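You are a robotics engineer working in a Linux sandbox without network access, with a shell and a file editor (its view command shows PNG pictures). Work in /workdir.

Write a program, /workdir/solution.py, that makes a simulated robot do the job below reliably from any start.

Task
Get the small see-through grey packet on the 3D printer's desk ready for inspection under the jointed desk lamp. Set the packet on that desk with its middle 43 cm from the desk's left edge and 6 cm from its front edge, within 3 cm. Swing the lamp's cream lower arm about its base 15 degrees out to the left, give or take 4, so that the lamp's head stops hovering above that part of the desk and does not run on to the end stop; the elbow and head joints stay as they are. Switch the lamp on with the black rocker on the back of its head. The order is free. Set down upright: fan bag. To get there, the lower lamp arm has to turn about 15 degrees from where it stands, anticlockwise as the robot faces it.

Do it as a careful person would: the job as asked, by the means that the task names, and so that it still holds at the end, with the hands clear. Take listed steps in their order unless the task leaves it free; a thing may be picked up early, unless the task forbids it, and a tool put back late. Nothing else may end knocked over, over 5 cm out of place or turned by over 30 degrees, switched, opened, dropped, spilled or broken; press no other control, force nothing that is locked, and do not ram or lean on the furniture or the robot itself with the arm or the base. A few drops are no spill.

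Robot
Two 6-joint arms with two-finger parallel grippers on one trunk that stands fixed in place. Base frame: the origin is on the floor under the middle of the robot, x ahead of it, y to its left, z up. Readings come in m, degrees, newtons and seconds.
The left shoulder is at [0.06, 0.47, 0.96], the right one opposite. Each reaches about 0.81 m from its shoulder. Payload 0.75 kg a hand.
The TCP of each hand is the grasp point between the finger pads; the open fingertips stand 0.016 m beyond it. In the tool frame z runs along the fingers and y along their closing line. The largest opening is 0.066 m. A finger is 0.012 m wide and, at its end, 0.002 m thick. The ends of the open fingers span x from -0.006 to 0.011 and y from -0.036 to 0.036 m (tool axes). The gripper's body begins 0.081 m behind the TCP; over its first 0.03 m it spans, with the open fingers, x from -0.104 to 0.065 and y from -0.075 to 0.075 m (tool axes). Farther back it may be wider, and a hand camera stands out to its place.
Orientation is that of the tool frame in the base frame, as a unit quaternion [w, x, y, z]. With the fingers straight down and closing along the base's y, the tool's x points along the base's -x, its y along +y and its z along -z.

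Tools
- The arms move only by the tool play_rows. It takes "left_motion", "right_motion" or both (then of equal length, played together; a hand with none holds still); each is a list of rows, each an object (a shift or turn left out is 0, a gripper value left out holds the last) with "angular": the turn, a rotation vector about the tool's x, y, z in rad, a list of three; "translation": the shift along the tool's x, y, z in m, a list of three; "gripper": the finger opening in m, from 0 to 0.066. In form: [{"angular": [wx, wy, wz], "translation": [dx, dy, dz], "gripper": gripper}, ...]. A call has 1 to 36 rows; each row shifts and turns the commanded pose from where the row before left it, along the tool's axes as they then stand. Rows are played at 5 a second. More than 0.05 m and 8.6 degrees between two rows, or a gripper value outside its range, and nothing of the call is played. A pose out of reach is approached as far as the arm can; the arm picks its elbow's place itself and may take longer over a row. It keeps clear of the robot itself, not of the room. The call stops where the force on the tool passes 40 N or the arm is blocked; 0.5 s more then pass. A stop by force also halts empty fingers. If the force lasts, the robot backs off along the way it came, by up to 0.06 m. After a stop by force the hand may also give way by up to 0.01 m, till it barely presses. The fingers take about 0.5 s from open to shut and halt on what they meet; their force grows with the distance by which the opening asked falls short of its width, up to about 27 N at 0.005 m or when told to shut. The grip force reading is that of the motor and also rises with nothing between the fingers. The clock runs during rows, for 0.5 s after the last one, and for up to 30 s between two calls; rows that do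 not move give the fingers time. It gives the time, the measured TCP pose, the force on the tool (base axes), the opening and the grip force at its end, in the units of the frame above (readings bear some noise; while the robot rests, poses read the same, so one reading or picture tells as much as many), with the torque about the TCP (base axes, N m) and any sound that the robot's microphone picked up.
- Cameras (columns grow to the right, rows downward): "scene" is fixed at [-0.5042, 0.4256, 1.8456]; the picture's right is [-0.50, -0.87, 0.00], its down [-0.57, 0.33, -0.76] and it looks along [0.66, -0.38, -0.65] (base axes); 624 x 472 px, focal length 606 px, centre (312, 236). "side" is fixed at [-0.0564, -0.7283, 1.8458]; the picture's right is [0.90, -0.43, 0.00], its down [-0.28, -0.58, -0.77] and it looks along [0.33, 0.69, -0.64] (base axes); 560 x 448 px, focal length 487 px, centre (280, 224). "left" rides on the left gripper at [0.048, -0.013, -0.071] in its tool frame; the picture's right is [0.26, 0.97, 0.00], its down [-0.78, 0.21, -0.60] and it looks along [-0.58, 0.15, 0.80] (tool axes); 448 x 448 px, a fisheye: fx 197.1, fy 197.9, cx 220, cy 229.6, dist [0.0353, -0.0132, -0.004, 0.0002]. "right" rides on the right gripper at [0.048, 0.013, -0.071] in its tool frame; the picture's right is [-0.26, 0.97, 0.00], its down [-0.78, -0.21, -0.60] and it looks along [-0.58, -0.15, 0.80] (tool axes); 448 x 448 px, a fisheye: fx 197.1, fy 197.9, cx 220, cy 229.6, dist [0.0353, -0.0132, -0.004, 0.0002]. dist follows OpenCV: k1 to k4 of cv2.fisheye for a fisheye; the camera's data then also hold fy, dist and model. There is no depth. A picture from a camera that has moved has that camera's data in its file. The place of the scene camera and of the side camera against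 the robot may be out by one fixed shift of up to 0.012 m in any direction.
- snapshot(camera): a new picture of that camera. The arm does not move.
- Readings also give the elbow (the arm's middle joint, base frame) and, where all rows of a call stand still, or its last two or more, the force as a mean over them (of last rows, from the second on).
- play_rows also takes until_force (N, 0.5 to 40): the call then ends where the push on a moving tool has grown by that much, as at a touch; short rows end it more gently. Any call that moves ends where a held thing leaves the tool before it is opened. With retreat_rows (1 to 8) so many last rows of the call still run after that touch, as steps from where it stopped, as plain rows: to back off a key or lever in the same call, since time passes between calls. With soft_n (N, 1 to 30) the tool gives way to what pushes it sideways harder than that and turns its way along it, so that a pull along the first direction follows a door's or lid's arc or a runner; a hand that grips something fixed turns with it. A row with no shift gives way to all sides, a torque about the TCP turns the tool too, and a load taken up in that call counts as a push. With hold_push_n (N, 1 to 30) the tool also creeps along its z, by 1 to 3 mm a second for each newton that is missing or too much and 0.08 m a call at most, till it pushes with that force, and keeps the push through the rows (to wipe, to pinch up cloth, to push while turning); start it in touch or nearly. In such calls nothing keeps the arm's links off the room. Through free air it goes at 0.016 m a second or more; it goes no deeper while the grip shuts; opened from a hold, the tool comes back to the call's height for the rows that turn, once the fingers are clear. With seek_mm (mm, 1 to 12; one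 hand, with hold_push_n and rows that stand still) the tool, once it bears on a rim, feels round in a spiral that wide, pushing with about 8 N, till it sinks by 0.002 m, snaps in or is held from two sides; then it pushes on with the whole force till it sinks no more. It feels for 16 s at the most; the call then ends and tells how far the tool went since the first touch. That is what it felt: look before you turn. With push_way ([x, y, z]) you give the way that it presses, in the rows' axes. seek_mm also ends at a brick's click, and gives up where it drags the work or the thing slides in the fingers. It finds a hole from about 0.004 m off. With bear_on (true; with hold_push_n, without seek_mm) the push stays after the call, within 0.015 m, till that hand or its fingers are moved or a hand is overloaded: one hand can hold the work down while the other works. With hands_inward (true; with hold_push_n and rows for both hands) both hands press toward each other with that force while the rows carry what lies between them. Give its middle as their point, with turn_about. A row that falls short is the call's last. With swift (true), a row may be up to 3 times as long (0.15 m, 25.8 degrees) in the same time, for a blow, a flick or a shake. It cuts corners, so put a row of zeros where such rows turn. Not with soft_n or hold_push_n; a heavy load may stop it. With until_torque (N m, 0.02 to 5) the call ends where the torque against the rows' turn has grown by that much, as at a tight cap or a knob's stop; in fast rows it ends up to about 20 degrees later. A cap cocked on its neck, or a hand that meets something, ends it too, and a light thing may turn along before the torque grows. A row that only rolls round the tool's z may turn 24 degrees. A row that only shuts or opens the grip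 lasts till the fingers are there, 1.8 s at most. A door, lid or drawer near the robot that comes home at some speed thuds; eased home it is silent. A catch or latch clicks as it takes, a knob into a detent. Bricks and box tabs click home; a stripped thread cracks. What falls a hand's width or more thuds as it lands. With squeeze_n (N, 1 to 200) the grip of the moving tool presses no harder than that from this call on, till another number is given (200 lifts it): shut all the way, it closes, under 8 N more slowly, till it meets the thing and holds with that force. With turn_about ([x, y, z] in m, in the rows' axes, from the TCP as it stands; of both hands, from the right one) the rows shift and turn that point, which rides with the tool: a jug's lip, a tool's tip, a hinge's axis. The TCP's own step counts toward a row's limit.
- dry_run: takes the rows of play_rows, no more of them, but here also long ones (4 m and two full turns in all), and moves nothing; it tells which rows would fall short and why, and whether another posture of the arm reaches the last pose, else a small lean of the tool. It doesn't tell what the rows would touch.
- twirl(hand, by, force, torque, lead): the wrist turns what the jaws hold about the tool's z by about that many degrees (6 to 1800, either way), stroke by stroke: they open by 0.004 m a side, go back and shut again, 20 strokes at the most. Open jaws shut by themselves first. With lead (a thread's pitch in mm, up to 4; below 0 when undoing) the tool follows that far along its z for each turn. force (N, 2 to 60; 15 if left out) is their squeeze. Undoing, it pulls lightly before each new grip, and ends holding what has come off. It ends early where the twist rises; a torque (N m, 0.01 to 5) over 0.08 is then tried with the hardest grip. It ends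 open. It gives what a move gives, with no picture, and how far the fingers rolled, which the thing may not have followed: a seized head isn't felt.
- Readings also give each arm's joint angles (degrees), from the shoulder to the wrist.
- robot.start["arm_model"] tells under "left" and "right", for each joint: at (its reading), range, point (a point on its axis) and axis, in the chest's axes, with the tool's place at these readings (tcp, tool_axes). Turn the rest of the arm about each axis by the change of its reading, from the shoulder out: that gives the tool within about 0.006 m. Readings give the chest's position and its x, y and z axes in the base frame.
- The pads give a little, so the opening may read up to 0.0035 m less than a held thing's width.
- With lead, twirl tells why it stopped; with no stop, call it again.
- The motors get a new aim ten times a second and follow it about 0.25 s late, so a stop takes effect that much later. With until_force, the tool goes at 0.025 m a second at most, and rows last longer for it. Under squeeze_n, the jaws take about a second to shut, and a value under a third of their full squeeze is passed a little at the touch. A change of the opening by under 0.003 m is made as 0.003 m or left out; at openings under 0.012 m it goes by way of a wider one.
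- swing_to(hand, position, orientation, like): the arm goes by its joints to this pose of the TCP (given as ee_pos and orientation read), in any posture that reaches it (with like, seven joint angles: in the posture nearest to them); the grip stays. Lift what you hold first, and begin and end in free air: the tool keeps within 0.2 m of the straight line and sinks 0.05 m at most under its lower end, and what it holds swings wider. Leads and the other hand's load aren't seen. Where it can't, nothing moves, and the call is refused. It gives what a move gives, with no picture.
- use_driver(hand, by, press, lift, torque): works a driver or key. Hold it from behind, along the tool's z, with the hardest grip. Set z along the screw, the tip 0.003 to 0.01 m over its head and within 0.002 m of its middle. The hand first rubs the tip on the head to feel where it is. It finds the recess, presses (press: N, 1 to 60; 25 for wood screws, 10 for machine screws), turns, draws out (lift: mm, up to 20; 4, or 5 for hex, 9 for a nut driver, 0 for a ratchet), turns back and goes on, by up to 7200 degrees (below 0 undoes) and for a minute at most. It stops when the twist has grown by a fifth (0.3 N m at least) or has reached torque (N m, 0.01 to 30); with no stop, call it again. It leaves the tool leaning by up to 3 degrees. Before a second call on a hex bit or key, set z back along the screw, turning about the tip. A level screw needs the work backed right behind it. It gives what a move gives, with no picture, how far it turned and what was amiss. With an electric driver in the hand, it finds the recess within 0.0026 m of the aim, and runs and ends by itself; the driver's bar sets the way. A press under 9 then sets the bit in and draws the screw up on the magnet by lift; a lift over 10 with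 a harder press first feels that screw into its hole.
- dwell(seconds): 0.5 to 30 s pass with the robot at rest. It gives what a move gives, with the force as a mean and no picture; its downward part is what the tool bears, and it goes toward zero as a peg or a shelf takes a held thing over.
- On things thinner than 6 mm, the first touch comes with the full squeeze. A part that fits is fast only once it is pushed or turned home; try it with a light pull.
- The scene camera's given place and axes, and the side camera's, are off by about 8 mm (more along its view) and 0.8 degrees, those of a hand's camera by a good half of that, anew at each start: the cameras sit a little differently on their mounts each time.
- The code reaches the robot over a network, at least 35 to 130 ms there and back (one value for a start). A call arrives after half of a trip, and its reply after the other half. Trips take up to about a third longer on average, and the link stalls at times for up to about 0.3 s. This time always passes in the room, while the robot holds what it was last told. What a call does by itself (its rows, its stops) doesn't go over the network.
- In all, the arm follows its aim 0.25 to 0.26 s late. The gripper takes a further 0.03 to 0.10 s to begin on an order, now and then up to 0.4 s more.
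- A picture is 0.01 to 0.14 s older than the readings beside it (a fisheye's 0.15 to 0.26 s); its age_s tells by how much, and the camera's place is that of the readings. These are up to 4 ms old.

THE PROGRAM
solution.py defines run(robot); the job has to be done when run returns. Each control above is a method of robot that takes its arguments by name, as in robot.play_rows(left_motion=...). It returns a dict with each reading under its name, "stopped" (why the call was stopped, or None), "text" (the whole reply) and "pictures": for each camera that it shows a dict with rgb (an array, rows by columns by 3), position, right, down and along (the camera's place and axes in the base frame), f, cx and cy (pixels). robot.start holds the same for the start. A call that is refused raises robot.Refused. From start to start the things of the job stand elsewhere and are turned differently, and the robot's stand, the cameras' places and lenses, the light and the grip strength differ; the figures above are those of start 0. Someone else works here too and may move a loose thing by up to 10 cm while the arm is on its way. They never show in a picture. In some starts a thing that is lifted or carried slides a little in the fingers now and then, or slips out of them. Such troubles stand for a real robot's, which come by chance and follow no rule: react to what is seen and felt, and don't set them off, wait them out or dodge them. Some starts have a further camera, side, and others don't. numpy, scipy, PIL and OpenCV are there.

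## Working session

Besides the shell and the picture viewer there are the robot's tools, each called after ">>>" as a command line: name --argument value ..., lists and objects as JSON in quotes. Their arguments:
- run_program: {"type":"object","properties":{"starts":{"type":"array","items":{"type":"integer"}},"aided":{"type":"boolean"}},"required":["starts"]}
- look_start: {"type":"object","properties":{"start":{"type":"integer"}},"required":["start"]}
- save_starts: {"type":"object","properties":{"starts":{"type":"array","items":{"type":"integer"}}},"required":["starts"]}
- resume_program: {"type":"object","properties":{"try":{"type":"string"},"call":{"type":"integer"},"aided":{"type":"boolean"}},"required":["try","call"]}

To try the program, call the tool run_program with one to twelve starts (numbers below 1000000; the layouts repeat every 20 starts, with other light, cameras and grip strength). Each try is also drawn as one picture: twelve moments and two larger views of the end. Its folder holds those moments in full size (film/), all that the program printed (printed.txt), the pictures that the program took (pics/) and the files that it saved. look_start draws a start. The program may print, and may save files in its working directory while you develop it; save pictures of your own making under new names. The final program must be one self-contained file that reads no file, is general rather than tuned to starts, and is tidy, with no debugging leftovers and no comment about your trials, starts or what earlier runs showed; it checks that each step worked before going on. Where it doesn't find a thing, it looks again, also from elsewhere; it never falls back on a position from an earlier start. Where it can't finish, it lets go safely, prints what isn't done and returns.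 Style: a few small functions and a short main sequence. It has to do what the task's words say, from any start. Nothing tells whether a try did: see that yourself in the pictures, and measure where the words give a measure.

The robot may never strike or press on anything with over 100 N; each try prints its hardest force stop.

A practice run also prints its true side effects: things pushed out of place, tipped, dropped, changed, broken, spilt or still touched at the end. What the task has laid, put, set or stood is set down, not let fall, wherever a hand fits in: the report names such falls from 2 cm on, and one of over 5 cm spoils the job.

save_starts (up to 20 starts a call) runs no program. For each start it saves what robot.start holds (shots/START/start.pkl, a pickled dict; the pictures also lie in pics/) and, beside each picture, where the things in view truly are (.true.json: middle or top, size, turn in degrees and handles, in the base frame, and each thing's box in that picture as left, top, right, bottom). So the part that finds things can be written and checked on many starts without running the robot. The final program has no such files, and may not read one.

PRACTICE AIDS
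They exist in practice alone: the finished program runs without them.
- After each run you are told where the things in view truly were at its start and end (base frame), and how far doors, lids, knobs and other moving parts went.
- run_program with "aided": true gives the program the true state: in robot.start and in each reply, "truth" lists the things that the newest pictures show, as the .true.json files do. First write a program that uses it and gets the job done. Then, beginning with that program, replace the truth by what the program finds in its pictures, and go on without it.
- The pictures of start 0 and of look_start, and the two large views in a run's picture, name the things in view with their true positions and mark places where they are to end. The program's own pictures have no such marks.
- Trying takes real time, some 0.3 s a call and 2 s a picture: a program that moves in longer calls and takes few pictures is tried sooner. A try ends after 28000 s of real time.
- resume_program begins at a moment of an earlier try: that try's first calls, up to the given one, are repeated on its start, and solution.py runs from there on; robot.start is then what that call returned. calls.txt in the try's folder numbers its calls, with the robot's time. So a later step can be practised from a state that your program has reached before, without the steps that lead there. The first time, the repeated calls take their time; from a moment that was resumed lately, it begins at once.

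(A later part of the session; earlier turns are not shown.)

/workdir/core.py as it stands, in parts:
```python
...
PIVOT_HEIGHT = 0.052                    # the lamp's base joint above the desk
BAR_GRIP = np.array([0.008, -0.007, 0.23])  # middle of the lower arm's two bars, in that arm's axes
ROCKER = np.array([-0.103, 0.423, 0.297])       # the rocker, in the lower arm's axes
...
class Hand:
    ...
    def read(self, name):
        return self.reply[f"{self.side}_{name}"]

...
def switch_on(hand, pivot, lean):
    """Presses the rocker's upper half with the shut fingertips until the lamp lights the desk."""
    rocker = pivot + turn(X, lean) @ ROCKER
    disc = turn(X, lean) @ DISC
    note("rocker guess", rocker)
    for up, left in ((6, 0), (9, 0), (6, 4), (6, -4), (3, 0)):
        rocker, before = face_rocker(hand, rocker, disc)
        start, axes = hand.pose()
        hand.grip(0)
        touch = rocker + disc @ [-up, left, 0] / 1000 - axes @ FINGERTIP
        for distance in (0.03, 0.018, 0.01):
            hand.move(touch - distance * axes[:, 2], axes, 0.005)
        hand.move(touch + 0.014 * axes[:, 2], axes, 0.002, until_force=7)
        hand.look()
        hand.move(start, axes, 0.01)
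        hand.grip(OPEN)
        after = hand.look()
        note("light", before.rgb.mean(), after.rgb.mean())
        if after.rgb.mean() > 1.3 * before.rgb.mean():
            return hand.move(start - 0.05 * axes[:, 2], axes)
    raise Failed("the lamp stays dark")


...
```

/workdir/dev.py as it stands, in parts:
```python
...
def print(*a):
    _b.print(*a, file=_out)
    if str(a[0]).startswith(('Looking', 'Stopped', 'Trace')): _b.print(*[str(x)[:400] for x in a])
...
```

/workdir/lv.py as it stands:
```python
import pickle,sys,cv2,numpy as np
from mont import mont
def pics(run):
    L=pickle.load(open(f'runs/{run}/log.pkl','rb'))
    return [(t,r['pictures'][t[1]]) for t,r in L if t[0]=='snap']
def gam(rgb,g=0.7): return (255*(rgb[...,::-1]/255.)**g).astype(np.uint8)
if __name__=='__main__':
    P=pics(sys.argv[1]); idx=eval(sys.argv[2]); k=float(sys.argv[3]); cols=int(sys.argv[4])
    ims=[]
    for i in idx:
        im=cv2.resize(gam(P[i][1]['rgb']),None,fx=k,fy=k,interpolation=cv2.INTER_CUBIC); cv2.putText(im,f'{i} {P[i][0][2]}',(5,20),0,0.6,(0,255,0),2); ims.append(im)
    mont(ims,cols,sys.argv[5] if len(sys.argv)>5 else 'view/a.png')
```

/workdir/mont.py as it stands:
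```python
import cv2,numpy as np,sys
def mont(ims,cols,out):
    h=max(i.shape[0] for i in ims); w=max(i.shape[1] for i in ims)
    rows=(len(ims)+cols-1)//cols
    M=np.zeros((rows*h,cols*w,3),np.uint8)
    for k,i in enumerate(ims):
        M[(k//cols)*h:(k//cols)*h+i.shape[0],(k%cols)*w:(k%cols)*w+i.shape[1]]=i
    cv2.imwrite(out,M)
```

```bash
cd /workdir; cat > sm.py <<'E'
import sys,glob,re
for d in sorted(glob.glob(f'runs/{sys.argv[1]}*')):
    try: L=open(d+'/trace.txt').read().split('\n')
    except FileNotFoundError: continue
    def g(k): return [re.sub(r'\s+',' ',l.split('# '+k,1)[1]).strip() for l in L if '# '+k in l]
    last=lambda k,n=-1,f='%.2f':' '.join(f%float(x.replace(']',' ').split()[n]) for x in g(k))
    print(d[5:], '| mount',' ; '.join(re.sub(r'(\.\d\d?)\d*',r'\1',x) for x in g('mount')))
    print('   corner',last('corner'),'| packet',last('packet',-2),'| off',' '.join(re.sub(r'\.\d*','',x) for x in g('off goal')),'| grips',' '.join(l.split(')')[1].split()[0] for l in L if ' grip (0, ' in l))
    print('   bar',last('bar',-2),'/',last('bar'),'| leans',last('bar',0,'%.1f'),'| lamp',' ; '.join(g('lamp')))
    print('   rocker',last('rocker [',-1),'| light',' ; '.join('%.2f'%(float(x.split()[1])/float(x.split()[0])) for x in g('light')),'|',[l[:70] for l in L if l.startswith(('Looking','Stopped','Trace'))])
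E
python3 sm.py 006; sed -n '/rocker guess/,$p' runs/006_start17/trace.txt | cut -c1-200 | sed -n '10,22p'; python3 - <<'E'
from lv import *
ims=[]
for s in (10,17,3,6):
    P=pics(f'006_start{s}')
    for i in (-3,-2):
        im=cv2.resize(gam(P[i][1]['rgb'],0.55)[110:270,135:295],None,fx=2.4,fy=2.4,interpolation=cv2.INTER_CUBIC); cv2.putText(im,f'{s} {i}',(5,20),0,0.6,(0,255,0),2); ims.append(im)
mont(ims,4,'view/a.png')
E
```

```text
006_start10 | mount [ 0. -2. 6.] 0.96 0.79 ; [-4.77 -3.44 7.44] 0.96 0.71
   corner 0.60 0.57 | packet 0.38 0.78 0.78 0.71 0.45 | off [-46 64 0] [8 4 0] | grips 0.0396 0.0227
   bar 0.93 0.89 0.86 1.00 0.94 0.90 / 0.31 0.29 0.32 0.33 0.32 0.34 | leans 28.9 28.6 28.5 14.0 14.1 14.0 | lamp [ 0.2944 -0.1254 0.802 ] 28.6667 ; [ 0.2922 -0.1252 0.802 ] 14.0059
   rocker 0.89 0.81 0.85 | light 1.97 | []
006_start17 | mount [ 5.71 5. -4.85] 0.96 0.63 ; [ 2. -1. 6.5] 0.99 0.71
   corner 0.48 0.49 0.52 | packet 0.73 0.40 0.62 0.85 0.86 0.80 0.52 | off [-22 80 0] [ 4 24 0] [2 2 0] | grips 0.0452 0.025
   bar 0.82 0.89 0.72 0.98 0.94 0.80 / 0.28 0.26 0.28 0.33 0.29 0.32 | leans 28.7 28.8 29.1 14.7 14.9 14.7 | lamp [ 0.2785 -0.0734 0.802 ] 28.8576 ; [ 0.2802 -0.0725 0.802 ] 14.7556
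   rocker 0.93 0.91 0.80 | light 2.07 | ['Looking again: the packet is no longer where it was']
006_start3 | mount [ 6. -3. 0.] 0.94 0.64 ; [-0.3 -4.4 0.7] 0.96 0.70
   corner 0.50 0.51 | packet 0.78 0.63 0.63 0.69 0.80 | off [-4 76 0] [ 0 -4 0] | grips 0.0394 0.025
   bar 0.92 0.91 0.86 1.00 1.00 0.82 / 0.30 0.31 0.29 0.30 0.31 0.33 | leans 28.8 28.8 28.6 14.0 14.0 13.8 | lamp [ 0.334 -0.0696 0.802 ] 28.7567 ; [ 0.3366 -0.0694 0.802 ] 13.9259
   rocker 0.94 0.92 0.85 | light 1.80 | []
006_start6 | mount [-2.33 -3.33 9.16] 0.91 0.69 ; [-4.33 2. -0.5 ] 0.97 0.68
   corner 0.45 0.49 | packet 0.80 0.75 0.67 0.62 0.74 | off [26 74 0] [6 6 0] | grips 0.038 0.0252
   bar 0.93 0.93 0.88 0.96 1.00 0.81 / 0.34 0.33 0.34 0.35 0.37 0.34 | leans 28.6 28.8 28.4 14.4 14.5 14.4 | lamp [ 0.2943 -0.0787 0.802 ] 28.5987 ; [ 0.2922 -0.0754 0.802 ] 14.4107
   rocker 0.90 0.91 0.85 | light 1.98 | []
 88 l to [0.158 0.266 1.23 ] err [ 0.8 -0.6 -0.3] rot 0.2 q [109 -30 100 -57 108  96] F [-6. -8.  9.] w 0.0659 t 122.4  
 89 snap left 27
      skew [-0.3  2.5  0.1] tcp [0.1589 0.2661 1.2292]
   # rocker [0.206  0.2569 1.1915] 0.8028
 90 l grip (0,) 0.0 23.2 [0.1591 0.2662 1.2283]  
 91 l to [0.178 0.267 1.229] err [ 0.3 -0.   1.1] rot 0.2 q [103 -31 101 -56 103  92] F [-6. -6.  8.] w 0.0 t 126.2  
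 92 l to [0.187 0.265 1.222] err [ 0.8 -0.7 -0.3] rot 0.3 q [100 -31 103 -55 100  92] F [-4. -8.  9.] w 0.0 t 127.8  
 93 l to [0.193 0.263 1.217] err [-0.7  0.5  1.1] rot 0.2 q [ 98 -32 104 -54  98  91] F [-5. -7. 11.] w 0.0 t 129.1  
      TRUTH desk lamp switch [[0.197, 0.256, 1.194], -9.4]
 94 l to [0.212 0.26  1.202] err [-15.3   5.2  12.9] rot 0.6 q [ 97 -32 105 -54  97  90] F [ 3.  2. -5.] w 0.0 t 130.6 stopped in row 4 (left hand): the force on the tool changed by as much as was ask
      TRUTH desk lamp switch [[0.197, 0.257, 1.191], 12.0]; desk lamp head [-0.5]; upper lamp arm [-8.6]
 95 snap left 28
      skew [-1.1  2.6 -0.1] tcp [0.1963 0.2644 1.2148]
```

View /workdir/view/a.png

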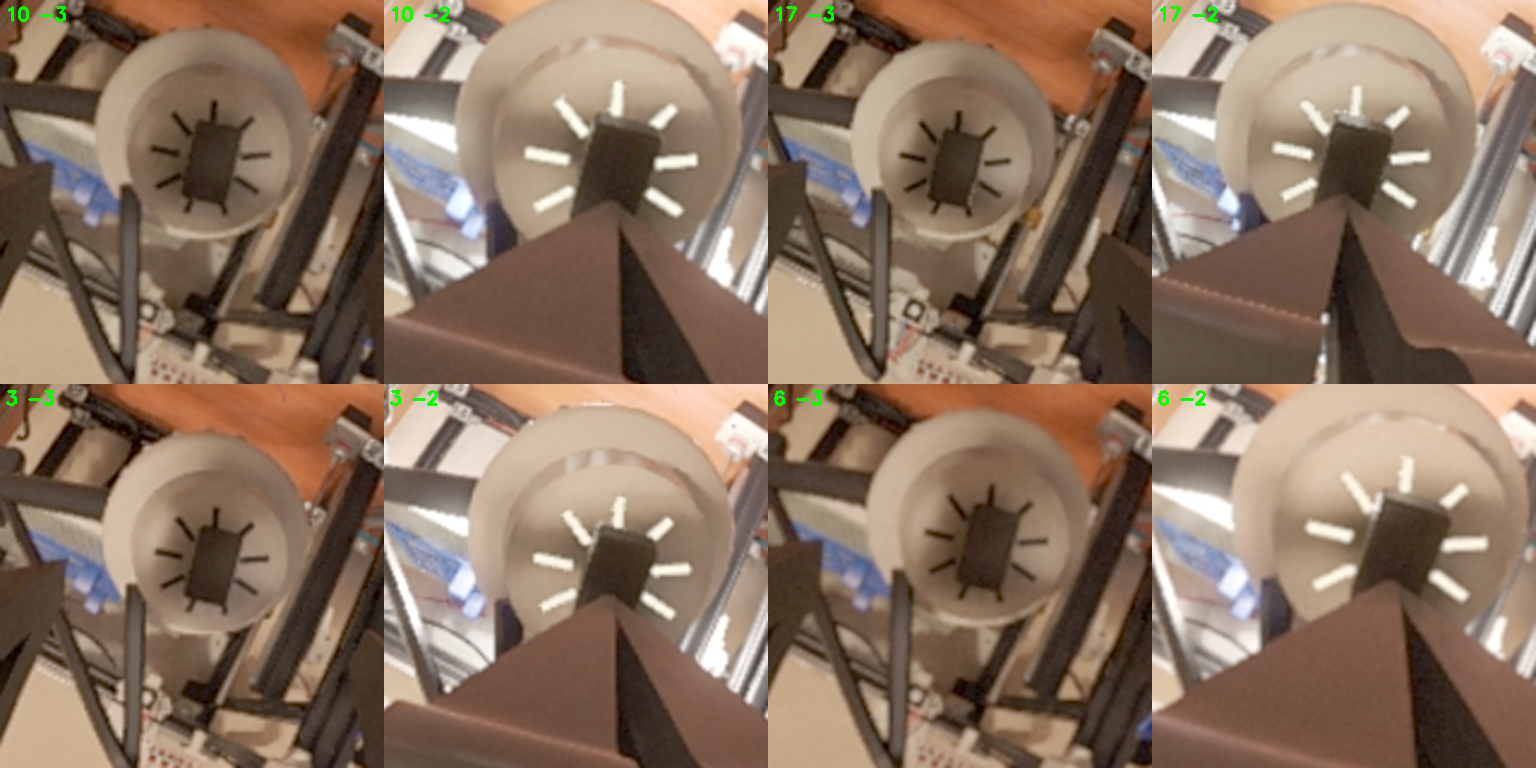

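```bash
cd /workdir; python3 - <<'E'
s=open('core.py').read()
def rep(a,b):
    global s
    assert s.count(a)==1,(a,s.count(a)); s=s.replace(a,b)
rep('BAR_GRIP = np.array([0.008,','BAR_GRIP = np.array([0.014,')
rep('((6, 0), (9, 0), (6, 4), (6, -4), (3, 0))','((4, 0), (7, 0), (4, 4), (4, -4), (1, 0))')
rep('disc @ [-up, left, 0] / 1000','disc @ [-up, left, -8] / 1000')
rep('(0.03, 0.018, 0.01):','(0.024, 0.014, 0.006):')
rep('touch + 0.014 *','touch + 0.018 *')
open('core.py','w').write(s)
E
cat core.py dev.py > solution.py
```

```text
(no output)
```

>>> run_program --starts '[1,4,5,7,8,9]' --aided true

```text
start 1: the program ran to its end; ended at 139 s after 102 calls; force stops 0; side effects: none; picture: runs/007_start1/film.png
truly, at the start (base frame, m): fan bag middle [0.271, 0.29, 0.773], turned -153.0 degrees; printer desk top [0.313, 0.15, 0.75], turned -90.0 degrees; lower lamp arm middle [0.297, -0.214, 0.962], turned to 8.0 degrees (shut -12.0, open 25.0); desk lamp switch middle [0.195, 0.098, 1.267], turned to -12.0 degrees (shut -12.0, open 12.0); left belt knob middle [0.346, 0.335, 1.247], turned to 180.0 degrees (shut 0.0, open 270.0); printer power switch middle [0.475, 0.393, 1.152], turned to 12.0 degrees (shut -12.0, open 12.0); mounted spool middle [0.575, 0.47, 1.097], turned to -0.0 degrees (shut 0.0, open 360.0); blue filament middle [0.584, 0.423, 1.148]; remote control middle [0.575, 0.606, 1.194], turned -90.0 degrees; printer menu dial middle [0.599, 0.475, 1.303], turned to 0.0 degrees (shut 0.0, open 300.0); upper lamp arm middle [0.297, -0.124, 1.165], turned to -8.0 degrees (shut -10.0, open 40.0); red screwdriver middle [0.365, -0.48, 0.747], turned -90.0 degrees; long red screwdriver middle [0.412, -0.48, 0.734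], turned -60.0 degrees; right belt knob middle [0.347, -0.11, 1.247], turned to 180.0 degrees (shut 0.0, open 270.0); joystick module middle [0.34, 0.454, 0.779], turned -118.0 degrees; desk lamp head middle [0.257, 0.093, 1.228], turned to -0.0 degrees (shut -35.0, open 35.0)
truly, at the end (base frame, m): fan bag middle [0.313, 0.222, 0.773], turned -158.0 degrees; printer desk top [0.313, 0.15, 0.75], turned -90.0 degrees; lower lamp arm middle [0.297, -0.17, 0.979], turned to -7.1 degrees (shut -12.0, open 25.0); desk lamp switch middle [0.196, 0.212, 1.187], turned to 12.0 degrees (shut -12.0, open 12.0); left belt knob middle [0.346, 0.335, 1.247], turned to 180.0 degrees (shut 0.0, open 270.0); desk lamp head middle [0.257, 0.197, 1.15], turned to -0.4 degrees (shut -35.0, open 35.0); red screwdriver middle [0.365, -0.48, 0.747], turned -90.0 degrees; long red screwdriver middle [0.412, -0.48, 0.734], turned -60.0 degrees; grey screwdriver middle [0.413, -0.524, 0.732], turned -30.0 degrees; joystick module middle [0.34, 0.454, 0.779], turned -118.0 degrees; tweezers leg middle [0.29, 0.355, 0.755], turned to 4.2 degrees (shut 0.0, open 4.0); blank plastic card middle [0.331, 0.556, 0.75], turned -116.0 degrees; steel tweezers middle [0.297, 0.361, 0.751], turned -141.0 degrees; black hex driver middle [0.46, -0.48, 0.754], turned 150.0 degrees; right belt knob middle [0.347, -0.11, 1.247], turned to 180.0 degrees (shut 0.0, open 270.0); mounted spool middle [0.575, 0.47, 1.097], turned to -0.0 degrees (shut 0.0, open 360.0)
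truly, parts that move: lower lamp arm turns from -12 (shut) to 25 (open) degrees: 8 at the start, -7.1 to 8 on the way, -7.1 at the end; desk lamp switch turns from -12 (shut) to 12 (open) degrees: -12 at the start, -12 to 12 on the way, 12 at the end; left belt knob turns from 0 (shut) to 270 (open) degrees: 180 at the start, 180 to 180 on the way, 180 at the end; printer power switch turns from -12 (shut) to 12 (open) degrees: 12 at the start, 12 to 12 on the way, 12 at the end; mounted spool turns from 0 (shut) to 360 (open) degrees: -0 at the start, -0 to -0 on the way, -0 at the end; printer menu dial turns from 0 (shut) to 300 (open) degrees: 0 at the start, 0 to 0 on the way, 0 at the end; upper lamp arm turns from -10 (shut) to 40 (open) degrees: -8 at the start, -8.8 to -8 on the way, -8.8 at the end; right belt knob turns from 0 (shut) to 270 (open) degrees: 180 at the start, 180 to 180 on the way, 180 at the end
Looking again: the packet is no longer where it was

start 4: the program ran to its end; ended at 124 s after 91 calls; force stops 0; side effects: none; picture: runs/007_start4/film.png
truly, at the start (base frame, m): fan bag middle [0.345, 0.349, 0.773], turned -167.0 degrees; printer desk top [0.363, 0.2, 0.75], turned -90.0 degrees; lower lamp arm middle [0.347, -0.164, 0.962], turned to 8.0 degrees (shut -12.0, open 25.0); desk lamp switch middle [0.245, 0.148, 1.267], turned to -12.0 degrees (shut -12.0, open 12.0); left belt knob middle [0.396, 0.385, 1.247], turned to 180.0 degrees (shut 0.0, open 270.0); printer power switch middle [0.525, 0.443, 1.152], turned to 12.0 degrees (shut -12.0, open 12.0); blue filament middle [0.634, 0.473, 1.148]; mounted spool middle [0.625, 0.52, 1.097], turned to -0.0 degrees (shut 0.0, open 360.0); desk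 lamp head middle [0.307, 0.143, 1.228], turned to -0.0 degrees (shut -35.0, open 35.0); remote control middle [0.625, 0.656, 1.194], turned -90.0 degrees; red screwdriver middle [0.415, -0.43, 0.747], turned -90.0 degrees; printer ok button middle [0.656, 0.56, 1.284], slid to -0.0 (shut 0.0, open 0.002); long red screwdriver middle [0.462, -0.43, 0.734], turned -60.0 degrees; upper lamp arm middle [0.347, -0.074, 1.165], turned to -8.0 degrees (shut -10.0, open 40.0); joystick module middle [0.39, 0.504, 0.779], turned -118.0 degrees; grey screwdriver middle [0.463, -0.474, 0.732], turned -30.0 degrees
truly, at the end (base frame, m): fan bag middle [0.362, 0.261, 0.773], turned -166.0 degrees; printer desk top [0.363, 0.2, 0.75], turned -90.0 degrees; lower lamp arm middle [0.347, -0.119, 0.979], turned to -7.3 degrees (shut -12.0, open 25.0); desk lamp switch middle [0.246, 0.264, 1.185], turned to 12.0 degrees (shut -12.0, open 12.0); desk lamp head middle [0.307, 0.248, 1.148], turned to -0.4 degrees (shut -35.0, open 35.0); left belt knob middle [0.396, 0.385, 1.247], turned to 180.0 degrees (shut 0.0, open 270.0); printer power switch middle [0.525, 0.443, 1.152], turned to 12.0 degrees (shut -12.0, open 12.0); red screwdriver middle [0.415, -0.43, 0.747], turned -90.0 degrees; long red screwdriver middle [0.462, -0.43, 0.734], turned -60.0 degrees; tweezers leg middle [0.34, 0.405, 0.755], turned to 4.2 degrees (shut 0.0, open 4.0); steel tweezers middle [0.347, 0.411, 0.751], turned -141.0 degrees; grey screwdriver middle [0.463, -0.474, 0.732], turned -30.0 degrees; joystick module middle [0.39, 0.504, 0.779], turned -118.0 degrees; short black lead middle [0.458, -0.535, 0.749], turned -90.0 degrees; black hex driver middle [0.51, -0.43, 0.754], turned 150.0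 degrees; blank plastic card middle [0.381, 0.606, 0.75], turned -116.0 degrees
truly, parts that move: lower lamp arm turns from -12 (shut) to 25 (open) degrees: 8 at the start, -7.3 to 8 on the way, -7.3 at the end; desk lamp switch turns from -12 (shut) to 12 (open) degrees: -12 at the start, -12 to 12 on the way, 12 at the end; left belt knob turns from 0 (shut) to 270 (open) degrees: 180 at the start, 180 to 180 on the way, 180 at the end; printer power switch turns from -12 (shut) to 12 (open) degrees: 12 at the start, 12 to 12 on the way, 12 at the end; mounted spool turns from 0 (shut) to 360 (open) degrees: -0 at the start, -0 to -0 on the way, -0 at the end; desk lamp head turns from -35 (shut) to 35 (open) degrees: -0 at the start, -0.4 to -0 on the way, -0.4 at the end; printer ok button slides from 0 (shut) to 2 (open) mm: -0 at the start, -0 to -0 on the way, -0 at the end; upper lamp arm turns from -10 (shut) to 40 (open) degrees: -8 at the start, -8.8 to -8 on the way, -8.8 at the end

start 5: the program ran to its end; ended at 123 s after 91 calls; force stops 0; side effects: none; picture: runs/007_start5/film.png
truly, at the start (base frame, m): fan bag middle [0.398, 0.332, 0.773], turned -158.0 degrees; printer desk top [0.363, 0.2, 0.75], turned -90.0 degrees; lower lamp arm middle [0.347, -0.164, 0.962], turned to 8.0 degrees (shut -12.0, open 25.0); desk lamp switch middle [0.245, 0.148, 1.267], turned to -12.0 degrees (shut -12.0, open 12.0); left belt knob middle [0.396, 0.385, 1.247], turned to 180.0 degrees (shut 0.0, open 270.0); printer power switch middle [0.525, 0.443, 1.152], turned to 12.0 degrees (shut -12.0, open 12.0); blue filament middle [0.634, 0.473, 1.148]; desk lamp head middle [0.307, 0.143, 1.228], turned to -0.0 degrees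 (shut -35.0, open 35.0); mounted spool middle [0.625, 0.52, 1.097], turned to -0.0 degrees (shut 0.0, open 360.0); remote control middle [0.625, 0.656, 1.194], turned -90.0 degrees; red screwdriver middle [0.415, -0.43, 0.747], turned -90.0 degrees; long red screwdriver middle [0.462, -0.43, 0.734], turned -60.0 degrees; upper lamp arm middle [0.347, -0.074, 1.165], turned to -8.0 degrees (shut -10.0, open 40.0); joystick module middle [0.39, 0.504, 0.779], turned -118.0 degrees; grey screwdriver middle [0.463, -0.474, 0.732], turned -30.0 degrees; tweezers leg middle [0.34, 0.405, 0.755], turned to 4.2 degrees (shut 0.0, open 4.0)
truly, at the end (base frame, m): fan bag middle [0.361, 0.269, 0.773], turned -158.0 degrees; printer desk top [0.363, 0.2, 0.75], turned -90.0 degrees; lower lamp arm middle [0.347, -0.117, 0.98], turned to -7.8 degrees (shut -12.0, open 25.0); desk lamp switch middle [0.246, 0.267, 1.183], turned to 12.0 degrees (shut -12.0, open 12.0); desk lamp head middle [0.307, 0.251, 1.147], turned to -0.4 degrees (shut -35.0, open 35.0); left belt knob middle [0.396, 0.385, 1.247], turned to 180.0 degrees (shut 0.0, open 270.0); red screwdriver middle [0.415, -0.43, 0.747], turned -90.0 degrees; long red screwdriver middle [0.462, -0.43, 0.734], turned -60.0 degrees; tweezers leg middle [0.34, 0.405, 0.755], turned to 4.2 degrees (shut 0.0, open 4.0); steel tweezers middle [0.347, 0.411, 0.751], turned -141.0 degrees; grey screwdriver middle [0.463, -0.474, 0.732], turned -30.0 degrees; joystick module middle [0.39, 0.504, 0.779], turned -118.0 degrees; black hex driver middle [0.51, -0.43, 0.754], turned 150.0 degrees; short black lead middle [0.458, -0.535, 0.749], turned -90.0 degrees; blank plastic card middle [0.381, 0.606, 0.75], turned -116.0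 degrees; black socket driver middle [0.509, -0.518, 0.744], turned -90.0 degrees
truly, parts that move: lower lamp arm turns from -12 (shut) to 25 (open) degrees: 8 at the start, -7.8 to 8 on the way, -7.8 at the end; desk lamp switch turns from -12 (shut) to 12 (open) degrees: -12 at the start, -12 to 12 on the way, 12 at the end; left belt knob turns from 0 (shut) to 270 (open) degrees: 180 at the start, 180 to 180 on the way, 180 at the end; printer power switch turns from -12 (shut) to 12 (open) degrees: 12 at the start, 12 to 12 on the way, 12 at the end; desk lamp head turns from -35 (shut) to 35 (open) degrees: -0 at the start, -0.4 to -0 on the way, -0.4 at the end; mounted spool turns from 0 (shut) to 360 (open) degrees: -0 at the start, -0 to -0 on the way, -0 at the end; upper lamp arm turns from -10 (shut) to 40 (open) degrees: -8 at the start, -8.6 to -8 on the way, -8.6 at the end; tweezers leg turns from 0 (shut) to 4 (open) degrees: 4.2 at the start, 4.2 to 4.2 on the way, 4.2 at the end

start 7: the program ran to its end; ended at 146 s after 106 calls; force stops 0; side effects: none; picture: runs/007_start7/film.png
truly, at the start (base frame, m): fan bag middle [0.372, 0.343, 0.773], turned 159.0 degrees; printer desk top [0.363, 0.2, 0.75], turned -90.0 degrees; lower lamp arm middle [0.347, -0.164, 0.962], turned to 8.0 degrees (shut -12.0, open 25.0); desk lamp switch middle [0.245, 0.148, 1.267], turned to -12.0 degrees (shut -12.0, open 12.0); left belt knob middle [0.396, 0.385, 1.247], turned to 180.0 degrees (shut 0.0, open 270.0); printer power switch middle [0.525, 0.443, 1.152], turned to 12.0 degrees (shut -12.0, open 12.0); blue filament middle [0.634, 0.473, 1.148]; mounted spool middle [0.625, 0.52, 1.097], turned to -0.0 degrees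 (shut 0.0, open 360.0); desk lamp head middle [0.307, 0.143, 1.228], turned to -0.0 degrees (shut -35.0, open 35.0); remote control middle [0.625, 0.656, 1.194], turned -90.0 degrees; red screwdriver middle [0.415, -0.43, 0.747], turned -90.0 degrees; long red screwdriver middle [0.462, -0.43, 0.734], turned -60.0 degrees; upper lamp arm middle [0.347, -0.074, 1.165], turned to -8.0 degrees (shut -10.0, open 40.0); joystick module middle [0.39, 0.504, 0.779], turned -118.0 degrees; grey screwdriver middle [0.463, -0.474, 0.732], turned -30.0 degrees; tweezers leg middle [0.34, 0.405, 0.755], turned to 4.2 degrees (shut 0.0, open 4.0)
truly, at the end (base frame, m): fan bag middle [0.35, 0.263, 0.773], turned 159.0 degrees; printer desk top [0.363, 0.2, 0.75], turned -90.0 degrees; lower lamp arm middle [0.347, -0.119, 0.979], turned to -7.3 degrees (shut -12.0, open 25.0); desk lamp switch middle [0.246, 0.264, 1.186], turned to 12.0 degrees (shut -12.0, open 12.0); desk lamp head middle [0.307, 0.248, 1.149], turned to -0.5 degrees (shut -35.0, open 35.0); left belt knob middle [0.396, 0.385, 1.247], turned to 180.0 degrees (shut 0.0, open 270.0); printer power switch middle [0.525, 0.443, 1.152], turned to 12.0 degrees (shut -12.0, open 12.0); red screwdriver middle [0.415, -0.43, 0.747], turned -90.0 degrees; long red screwdriver middle [0.462, -0.43, 0.734], turned -60.0 degrees; tweezers leg middle [0.34, 0.405, 0.755], turned to 4.2 degrees (shut 0.0, open 4.0); steel tweezers middle [0.347, 0.411, 0.751], turned -141.0 degrees; grey screwdriver middle [0.463, -0.474, 0.732], turned -30.0 degrees; joystick module middle [0.39, 0.504, 0.779], turned -118.0 degrees; black hex driver middle [0.51, -0.43, 0.754], turned 150.0 degrees; blank plastic card middle [0.381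, 0.606, 0.75], turned -116.0 degrees; short black lead middle [0.458, -0.535, 0.749], turned -90.0 degrees
truly, parts that move: lower lamp arm turns from -12 (shut) to 25 (open) degrees: 8 at the start, -7.3 to 8.1 on the way, -7.3 at the end; desk lamp switch turns from -12 (shut) to 12 (open) degrees: -12 at the start, -12 to 12 on the way, 12 at the end; left belt knob turns from 0 (shut) to 270 (open) degrees: 180 at the start, 180 to 180 on the way, 180 at the end; printer power switch turns from -12 (shut) to 12 (open) degrees: 12 at the start, 12 to 12 on the way, 12 at the end; mounted spool turns from 0 (shut) to 360 (open) degrees: -0 at the start, -0 to -0 on the way, -0 at the end; desk lamp head turns from -35 (shut) to 35 (open) degrees: -0 at the start, -0.5 to -0 on the way, -0.5 at the end; upper lamp arm turns from -10 (shut) to 40 (open) degrees: -8 at the start, -8.6 to -8 on the way, -8.6 at the end; tweezers leg turns from 0 (shut) to 4 (open) degrees: 4.2 at the start, 4.2 to 4.2 on the way, 4.2 at the end

start 8: the program ran to its end; ended at 139 s after 102 calls; force stops 0; side effects: none; picture: runs/007_start8/film.png
truly, at the start (base frame, m): fan bag middle [0.376, 0.345, 0.773], turned 92.0 degrees; printer desk top [0.363, 0.2, 0.75], turned -90.0 degrees; lower lamp arm middle [0.347, -0.164, 0.962], turned to 8.0 degrees (shut -12.0, open 25.0); desk lamp switch middle [0.245, 0.148, 1.267], turned to -12.0 degrees (shut -12.0, open 12.0); left belt knob middle [0.396, 0.385, 1.247], turned to 180.0 degrees (shut 0.0, open 270.0); printer power switch middle [0.525, 0.443, 1.152], turned to 12.0 degrees (shut -12.0, open 12.0); desk lamp head middle [0.307, 0.143, 1.228], turned to -0.0 degrees (shut -35.0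, open 35.0); blue filament middle [0.634, 0.473, 1.148]; mounted spool middle [0.625, 0.52, 1.097], turned to -0.0 degrees (shut 0.0, open 360.0); remote control middle [0.625, 0.656, 1.194], turned -90.0 degrees; printer menu dial middle [0.649, 0.525, 1.303], turned to 0.0 degrees (shut 0.0, open 300.0); red screwdriver middle [0.415, -0.43, 0.747], turned -90.0 degrees; long red screwdriver middle [0.462, -0.43, 0.734], turned -60.0 degrees; upper lamp arm middle [0.347, -0.074, 1.165], turned to -8.0 degrees (shut -10.0, open 40.0); joystick module middle [0.39, 0.504, 0.779], turned -118.0 degrees; tweezers leg middle [0.34, 0.405, 0.755], turned to 4.2 degrees (shut 0.0, open 4.0)
truly, at the end (base frame, m): fan bag middle [0.365, 0.271, 0.773], turned 86.0 degrees; printer desk top [0.363, 0.2, 0.75], turned -90.0 degrees; lower lamp arm middle [0.347, -0.12, 0.979], turned to -7.0 degrees (shut -12.0, open 25.0); desk lamp switch middle [0.246, 0.261, 1.189], turned to 12.0 degrees (shut -12.0, open 12.0); desk lamp head middle [0.307, 0.246, 1.152], turned to -0.4 degrees (shut -35.0, open 35.0); left belt knob middle [0.396, 0.385, 1.247], turned to 180.0 degrees (shut 0.0, open 270.0); printer power switch middle [0.525, 0.443, 1.152], turned to 12.0 degrees (shut -12.0, open 12.0); red screwdriver middle [0.415, -0.43, 0.747], turned -90.0 degrees; long red screwdriver middle [0.462, -0.43, 0.734], turned -60.0 degrees; tweezers leg middle [0.34, 0.405, 0.755], turned to 4.2 degrees (shut 0.0, open 4.0); grey screwdriver middle [0.463, -0.474, 0.732], turned -30.0 degrees; joystick module middle [0.39, 0.504, 0.779], turned -118.0 degrees; black hex driver middle [0.51, -0.43, 0.754], turned 150.0 degrees; short black lead middle [0.458, -0.535, 0.749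], turned -90.0 degrees; blank plastic card middle [0.381, 0.606, 0.75], turned -116.0 degrees; black socket driver middle [0.509, -0.518, 0.744], turned -90.0 degrees
truly, parts that move: lower lamp arm turns from -12 (shut) to 25 (open) degrees: 8 at the start, -7 to 8 on the way, -7 at the end; desk lamp switch turns from -12 (shut) to 12 (open) degrees: -12 at the start, -12 to 12 on the way, 12 at the end; left belt knob turns from 0 (shut) to 270 (open) degrees: 180 at the start, 180 to 180 on the way, 180 at the end; printer power switch turns from -12 (shut) to 12 (open) degrees: 12 at the start, 12 to 12 on the way, 12 at the end; desk lamp head turns from -35 (shut) to 35 (open) degrees: -0 at the start, -0.4 to -0 on the way, -0.4 at the end; mounted spool turns from 0 (shut) to 360 (open) degrees: -0 at the start, -0 to -0 on the way, -0 at the end; printer menu dial turns from 0 (shut) to 300 (open) degrees: 0 at the start, 0 to 0 on the way, 0 at the end; upper lamp arm turns from -10 (shut) to 40 (open) degrees: -8 at the start, -8.5 to -8 on the way, -8.5 at the end
Looking again: the packet is no longer where it was

start 9: the program ran to its end; ended at 126 s after 91 calls; force stops 0; side effects: none; picture: runs/007_start9/film.png
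truly, at the start (base frame, m): fan bag middle [0.345, 0.347, 0.773], turned -28.0 degrees; printer desk top [0.363, 0.2, 0.75], turned -90.0 degrees; lower lamp arm middle [0.347, -0.164, 0.962], turned to 8.0 degrees (shut -12.0, open 25.0); desk lamp switch middle [0.245, 0.148, 1.267], turned to -12.0 degrees (shut -12.0, open 12.0); left belt knob middle [0.396, 0.385, 1.247], turned to 180.0 degrees (shut 0.0, open 270.0); printer power switch middle [0.525, 0.443, 1.152], turned to 12.0 degrees (shut -12.0, open 12.0); blue filament middle [0.634, 0.473, 1.148]; desk lamp head middle [0.307, 0.143, 1.228], turned to -0.0 degrees (shut -35.0, open 35.0); mounted spool middle [0.625, 0.52, 1.097], turned to -0.0 degrees (shut 0.0, open 360.0); remote control middle [0.625, 0.656, 1.194], turned -90.0 degrees; red screwdriver middle [0.415, -0.43, 0.747], turned -90.0 degrees; long red screwdriver middle [0.462, -0.43, 0.734], turned -60.0 degrees; upper lamp arm middle [0.347, -0.074, 1.165], turned to -8.0 degrees (shut -10.0, open 40.0); joystick module middle [0.39, 0.504, 0.779], turned -118.0 degrees; grey screwdriver middle [0.463, -0.474, 0.732], turned -30.0 degrees; tweezers leg middle [0.34, 0.405, 0.755], turned to 4.2 degrees (shut 0.0, open 4.0)
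truly, at the end (base frame, m): fan bag middle [0.36, 0.267, 0.773], turned -30.0 degrees; printer desk top [0.363, 0.2, 0.75], turned -90.0 degrees; lower lamp arm middle [0.347, -0.12, 0.979], turned to -6.9 degrees (shut -12.0, open 25.0); desk lamp switch middle [0.246, 0.261, 1.189], turned to 12.0 degrees (shut -12.0, open 12.0); desk lamp head middle [0.307, 0.245, 1.153], turned to -0.5 degrees (shut -35.0, open 35.0); left belt knob middle [0.396, 0.385, 1.247], turned to 180.0 degrees (shut 0.0, open 270.0); printer power switch middle [0.525, 0.443, 1.152], turned to 12.0 degrees (shut -12.0, open 12.0); red screwdriver middle [0.415, -0.43, 0.747], turned -90.0 degrees; long red screwdriver middle [0.462, -0.43, 0.734], turned -60.0 degrees; tweezers leg middle [0.34, 0.405, 0.755], turned to 4.2 degrees (shut 0.0, open 4.0); steel tweezers middle [0.347, 0.411, 0.751], turned -141.0 degrees; grey screwdriver middle [0.463, -0.474, 0.732], turned -30.0 degrees; joystick module middle [0.39, 0.504, 0.779], turned -118.0 degrees; black hex driver middle [0.51, -0.43, 0.754], turned 150.0 degrees; short black lead middle [0.458, -0.535, 0.749], turned -90.0 degrees; blank plastic card middle [0.381, 0.606, 0.75], turned -116.0 degrees
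truly, parts that move: lower lamp arm turns from -12 (shut) to 25 (open) degrees: 8 at the start, -6.9 to 8.4 on the way, -6.9 at the end; desk lamp switch turns from -12 (shut) to 12 (open) degrees: -12 at the start, -12 to 12 on the way, 12 at the end; left belt knob turns from 0 (shut) to 270 (open) degrees: 180 at the start, 180 to 180 on the way, 180 at the end; printer power switch turns from -12 (shut) to 12 (open) degrees: 12 at the start, 12 to 12 on the way, 12 at the end; desk lamp head turns from -35 (shut) to 35 (open) degrees: -0 at the start, -0.5 to -0 on the way, -0.5 at the end; mounted spool turns from 0 (shut) to 360 (open) degrees: -0 at the start, -0 to -0 on the way, -0 at the end; upper lamp arm turns from -10 (shut) to 40 (open) degrees: -8 at the start, -8.5 to -8 on the way, -8.5 at the end; tweezers leg turns from 0 (shut) to 4 (open) degrees: 4.2 at the start, 4.2 to 4.2 on the way, 4.2 at the end
```

```bash
cd /workdir; python3 sm.py 007
```

```text
007_start1 | mount [ 1.62 -2.37 -3.5 ] 0.91 0.62 ; [-0.53 -3.38 5.30] 0.96 0.71
   corner 0.57 0.56 0.50 | packet 0.68 0.68 0.27 0.64 0.50 0.69 0.79 0.55 | off [-42 70 0] [ 4 26 0] [ 2 -0 0] | grips 0.0409 0.0213
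   bar 0.82 0.87 0.81 1.00 0.97 0.86 / 0.29 0.29 0.28 0.35 0.33 0.35 | leans 28.5 29.0 28.6 14.0 13.8 14.0 | lamp [ 0.2869 -0.1242 0.802 ] 28.691 ; [ 0.2879 -0.1227 0.802 ] 13.9253
   rocker 0.93 0.87 0.82 | light 1.77 | ['Looking again: the packet is no longer where it was']
007_start4 | mount [-1.5 4. 6.5] 0.96 0.63 ; [2.33 3.55 0. ] 0.87 0.65
   corner 0.50 0.49 | packet 0.44 0.48 0.57 0.60 0.48 | off [-14 80 0] [ 4 -10 0] | grips 0.0374 0.0231
   bar 0.94 0.85 0.88 0.98 0.98 0.74 / 0.34 0.31 0.35 0.34 0.30 0.32 | leans 28.7 29.0 28.6 13.7 13.7 13.6 | lamp [ 0.3441 -0.0735 0.802 ] 28.7627 ; [ 0.345 -0.0739 0.802 ] 13.6979
   rocker 0.84 0.92 0.88 | light 1.97 | []
007_start5 | mount [-3. -4. 3.] 0.93 0.64 ; [ 0.66 -1.83 -1. ] 0.99 0.69
   corner 0.46 0.46 | packet 0.31 0.52 0.50 0.50 0.49 | off [36 64 0] [ 0 -0 0] | grips 0.0407 0.0224
   bar 0.90 0.85 0.88 0.95 0.97 0.71 / 0.34 0.28 0.32 0.32 0.29 0.32 | leans 29.0 29.0 29.1 13.3 13.1 13.1 | lamp [ 0.3503 -0.0743 0.802 ] 29.037 ; [ 0.3521 -0.0751 0.802 ] 13.1815
   rocker 0.81 0.90 0.91 | light 1.84 | []
007_start7 | mount [4.42 0. 1.85] 0.98 0.66 ; [ 2.33 2. -3.83] 0.98 0.70
   corner 0.51 0.52 | packet 0.46 0.54 0.48 0.52 0.39 | off [10 74 0] [-12 -8 0] | grips 0.0455 0.0209
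   bar 0.96 0.89 0.88 0.99 0.98 0.74 / 0.29 0.29 0.30 0.29 0.32 0.33 | leans 28.9 28.9 28.8 13.8 13.9 13.5 | lamp [ 0.3554 -0.0812 0.802 ] 28.8725 ; [ 0.3508 -0.0802 0.802 ] 13.7005
   rocker 0.89 0.89 0.91 0.90 0.91 0.84 | light 1.04 ; 1.97 | []
007_start8 | mount [2.28 0.28 2.28] 0.93 0.64 ; [ 7.4 1.7 -7. ] 0.94 0.69
   corner 0.52 0.52 0.52 | packet 0.43 0.82 0.49 0.28 0.78 0.71 0.75 0.33 | off [14 76 0] [-28 4 0] [2 4 0] | grips 0.0418 0.0228
   bar 0.90 0.87 0.90 0.97 0.94 0.80 / 0.30 0.32 0.32 0.31 0.26 0.32 | leans 28.9 28.9 28.3 14.1 14.3 13.9 | lamp [ 0.3414 -0.0762 0.802 ] 28.7205 ; [ 0.3446 -0.0754 0.802 ] 14.1334
   rocker 0.90 0.91 0.87 | light 1.72 | ['Looking again: the packet is no longer where it was']
007_start9 | mount [ 6.42 4. -9.71] 0.95 0.63 ; [ 2.37 -1.62 4.25 ] 0.93 0.73
   corner 0.50 0.50 | packet 0.93 0.84 0.84 0.84 0.86 | off [-14 78 0] [ 2 -2 0] | grips 0.0463 0.0182
   bar 0.96 0.91 0.83 0.90 0.99 0.70 / 0.35 0.31 0.33 0.33 0.32 0.32 | leans 28.5 28.8 28.4 14.1 14.4 13.8 | lamp [ 0.3511 -0.0669 0.802 ] 28.5501 ; [ 0.3466 -0.0645 0.802 ] 14.1195
   rocker 0.95 0.91 0.84 | light 1.99 | []
```

```bash
cd /workdir; sed -n '/rocker guess/,$p' runs/007_start7/trace.txt | cut -c1-200 | grep -v "snap\|skew" | sed -n '7,32p'; for s in 1 4 5 8 9; do sed -n '/rocker guess/,$p' runs/007_start$s/trace.txt | grep -A1 -B1 "stopped" | cut -c1-150; done;  python3 - <<'E'
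from lv import *
ims=[]
for s,idx in ((7,(-8,-7,-3,-2)),(1,(-2,)),(4,(-2,)),(5,(-2,)),(8,(-2,))):
    P=pics(f'007_start{s}')
    for i in idx:
        im=cv2.resize(gam(P[i][1]['rgb'],0.55)[110:270,135:295],None,fx=2.4,fy=2.4,interpolation=cv2.INTER_CUBIC); cv2.putText(im,f'{s} {i}',(5,20),0,0.6,(0,255,0),2); ims.append(im)
mont(ims,4,'view/a.png')
E
```

```text
   # rocker [0.2522 0.2673 1.1847] 0.9133
 81 l grip (0,) 0.0 25.7 [0.2048 0.2782 1.2222]  
 82 l to [0.221 0.277 1.221] err [1.  0.8 0.5] rot 0.2 q [ 86 -34 103 -48  94  85] F [-3. -6.  9.] w 0.0 t 115.2  
 83 l to [0.228 0.275 1.215] err [-0.3  0.3  0.4] rot 0.3 q [ 84 -34 104 -47  91  85] F [-2. -6.  9.] w 0.0 t 116.6  
 84 l to [0.235 0.274 1.21 ] err [ 0.7 -0.2 -0.9] rot 0.4 q [ 82 -34 106 -46  89  84] F [-2. -7.  8.] w 0.0 t 118.0  
 85 l to [0.253 0.27  1.195] err [-13.5   3.2  10.4] rot 0.3 q [ 80 -34 106 -46  87  83] F [ 2.  0. -4.] w 0.0 t 119.6 stopped in row 5 (left hand): the force on the tool changed by as much as was ask
      TRUTH desk lamp switch [[0.247, 0.263, 1.187], -5.2]; upper lamp arm [-8.3]
      TRUTH desk lamp switch [[0.247, 0.263, 1.187], -5.3]
 87 l to [0.205 0.278 1.223] err [-0.4  0.8 -1.8] rot 0.4 q [ 92 -34 103 -50  98  88] F [  4.   3. -10.] w 0.0 t 121.6  
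      TRUTH desk lamp switch [[0.247, 0.263, 1.187], -12.0]; desk lamp head [-0.5]
 88 l grip (0.066,) 0.066 0.0 [0.2046 0.279  1.2215]  
   # light 43.5019 45.4408
 90 l to [0.168 0.286 1.253] err [0.  4.  1.4] rot 0.4 q [106 -33  96 -55 111  92] F [  5.   5. -12.] w 0.066 t 124.9  
   # rocker [0.255  0.2672 1.1817] 0.8983
 92 l to [0.194 0.281 1.231] err [-1.1 -3.4  1.8] rot 0.4 q [ 97 -33 100 -52 102  90] F [-4. -5.  9.] w 0.066 t 127.0  
   # rocker [0.2513 0.2671 1.1832] 0.911
 94 l to [0.205 0.277 1.22 ] err [ 0.7 -2.1 -0.4] rot 0.5 q [ 92 -34 104 -50  97  89] F [-4. -8.  9.] w 0.066 t 128.7  
   # rocker [0.2516 0.2673 1.1836] 0.8377
 96 l grip (0,) 0.0 25.8 [0.2059 0.2757 1.2195]  
 97 l to [0.222 0.278 1.223] err [ 0.2 -0.3 -2.9] rot 0.6 q [ 86 -33 104 -49  94  85] F [-4. -4. -1.] w 0.0 t 132.6  
 98 l to [0.229 0.276 1.216] err [0.2 0.  3. ] rot 0.7 q [ 84 -34 104 -47  91  84] F [-3. -8.  8.] w 0.0 t 134.0  
 99 l to [0.236 0.275 1.211] err [-0.5 -0.9 -0. ] rot 0.4 q [ 82 -34 105 -47  89  84] F [-2. -9. 10.] w 0.0 t 135.6  
100 l to [0.254 0.271 1.197] err [-10.1   3.    8.4] rot 0.7 q [ 79 -34 107 -46  86  83] F [ 4.  2. -3.] w 0.0 t 137.9 stopped in row 9 (left hand): the force on the tool changed by as much as was ask
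      TRUTH desk lamp switch [[0.247, 0.264, 1.184], 12.0]; upper lamp arm [-8.6]
102 l to [0.206 0.275 1.22 ] err [ 0.2  2.7 -0.4] rot 0.2 q [ 92 -34 104 -50  98  89] F [  2.   7. -10.] w 0.0 t 140.2  
103 l grip (0.066,) 0.066 0.0 [0.2062 0.2787 1.2201]  
 95 l to [0.164 0.217 1.213] err [-0.8 -0.7 -1.1] rot 0.1 q [101 -24  99 -49  96  96] F [ -5. -10.  10.] w 0.0 t 128.2  
 96 l to [0.182 0.213 1.198] err [-10.8   2.9   8.8] rot 0.6 q [ 99 -25 100 -48  94  96] F [ 2.  1. -2.] w 0.0 t 130.3 stopped in row 8 (left hand): t
      TRUTH desk lamp switch [[0.197, 0.212, 1.185], 12.0]; upper lamp arm [-8.8]
 84 l to [0.226 0.274 1.207] err [0.7 0.3 0.9] rot 0.6 q [ 83 -35 106 -45  88  83] F [-3. -2.  8.] w 0.0 t 113.4  
 85 l to [0.244 0.27  1.192] err [-10.4   2.7   9.3] rot 0.3 q [ 81 -35 108 -44  85  82] F [ 3.  2. -2.] w 0.0 t 115.7 stopped in row 8 (left hand): t
      TRUTH desk lamp switch [[0.247, 0.263, 1.184], 12.0]; upper lamp arm [-8.8]
 84 l to [0.23  0.279 1.206] err [-0.2  0.7  0.7] rot 0.2 q [ 83 -35 107 -47  87  79] F [-2. -4.  8.] w 0.0 t 113.1  
 85 l to [0.249 0.275 1.191] err [-11.7   4.    9.7] rot 0.1 q [ 81 -35 108 -46  84  78] F [ 2.  0. -1.] w 0.0 t 115.2 stopped in row 7 (left hand): t
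      TRUTH desk lamp switch [[0.247, 0.267, 1.182], 12.0]; upper lamp arm [-8.6]
 95 l to [0.231 0.267 1.215] err [-0.5  1.3  1.3] rot 0.4 q [ 86 -33 104 -51  89  82] F [-1. -6.  9.] w 0.0 t 128.5  
 96 l to [0.249 0.263 1.2  ] err [-11.    4.1   8.6] rot 0.2 q [ 83 -33 106 -50  86  82] F [ 3.  1. -2.] w 0.0 t 130.7 stopped in row 8 (left hand): t
      TRUTH desk lamp switch [[0.247, 0.261, 1.188], 12.0]; upper lamp arm [-8.5]
 84 l to [0.226 0.268 1.211] err [ 0.4 -0.6 -0.2] rot 0.3 q [ 85 -33 105 -48  87  82] F [ 0. -8.  8.] w 0.0 t 115.7  
 85 l to [0.245 0.264 1.196] err [-12.6   3.6  10.8] rot 0.6 q [ 83 -34 107 -47  85  81] F [ 2. -3.  2.] w 0.0 t 117.5 stopped in row 6 (left hand): t
      TRUTH desk lamp switch [[0.247, 0.26, 1.188], 12.0]; desk lamp head [-0.5]; upper lamp arm [-8.5]
```

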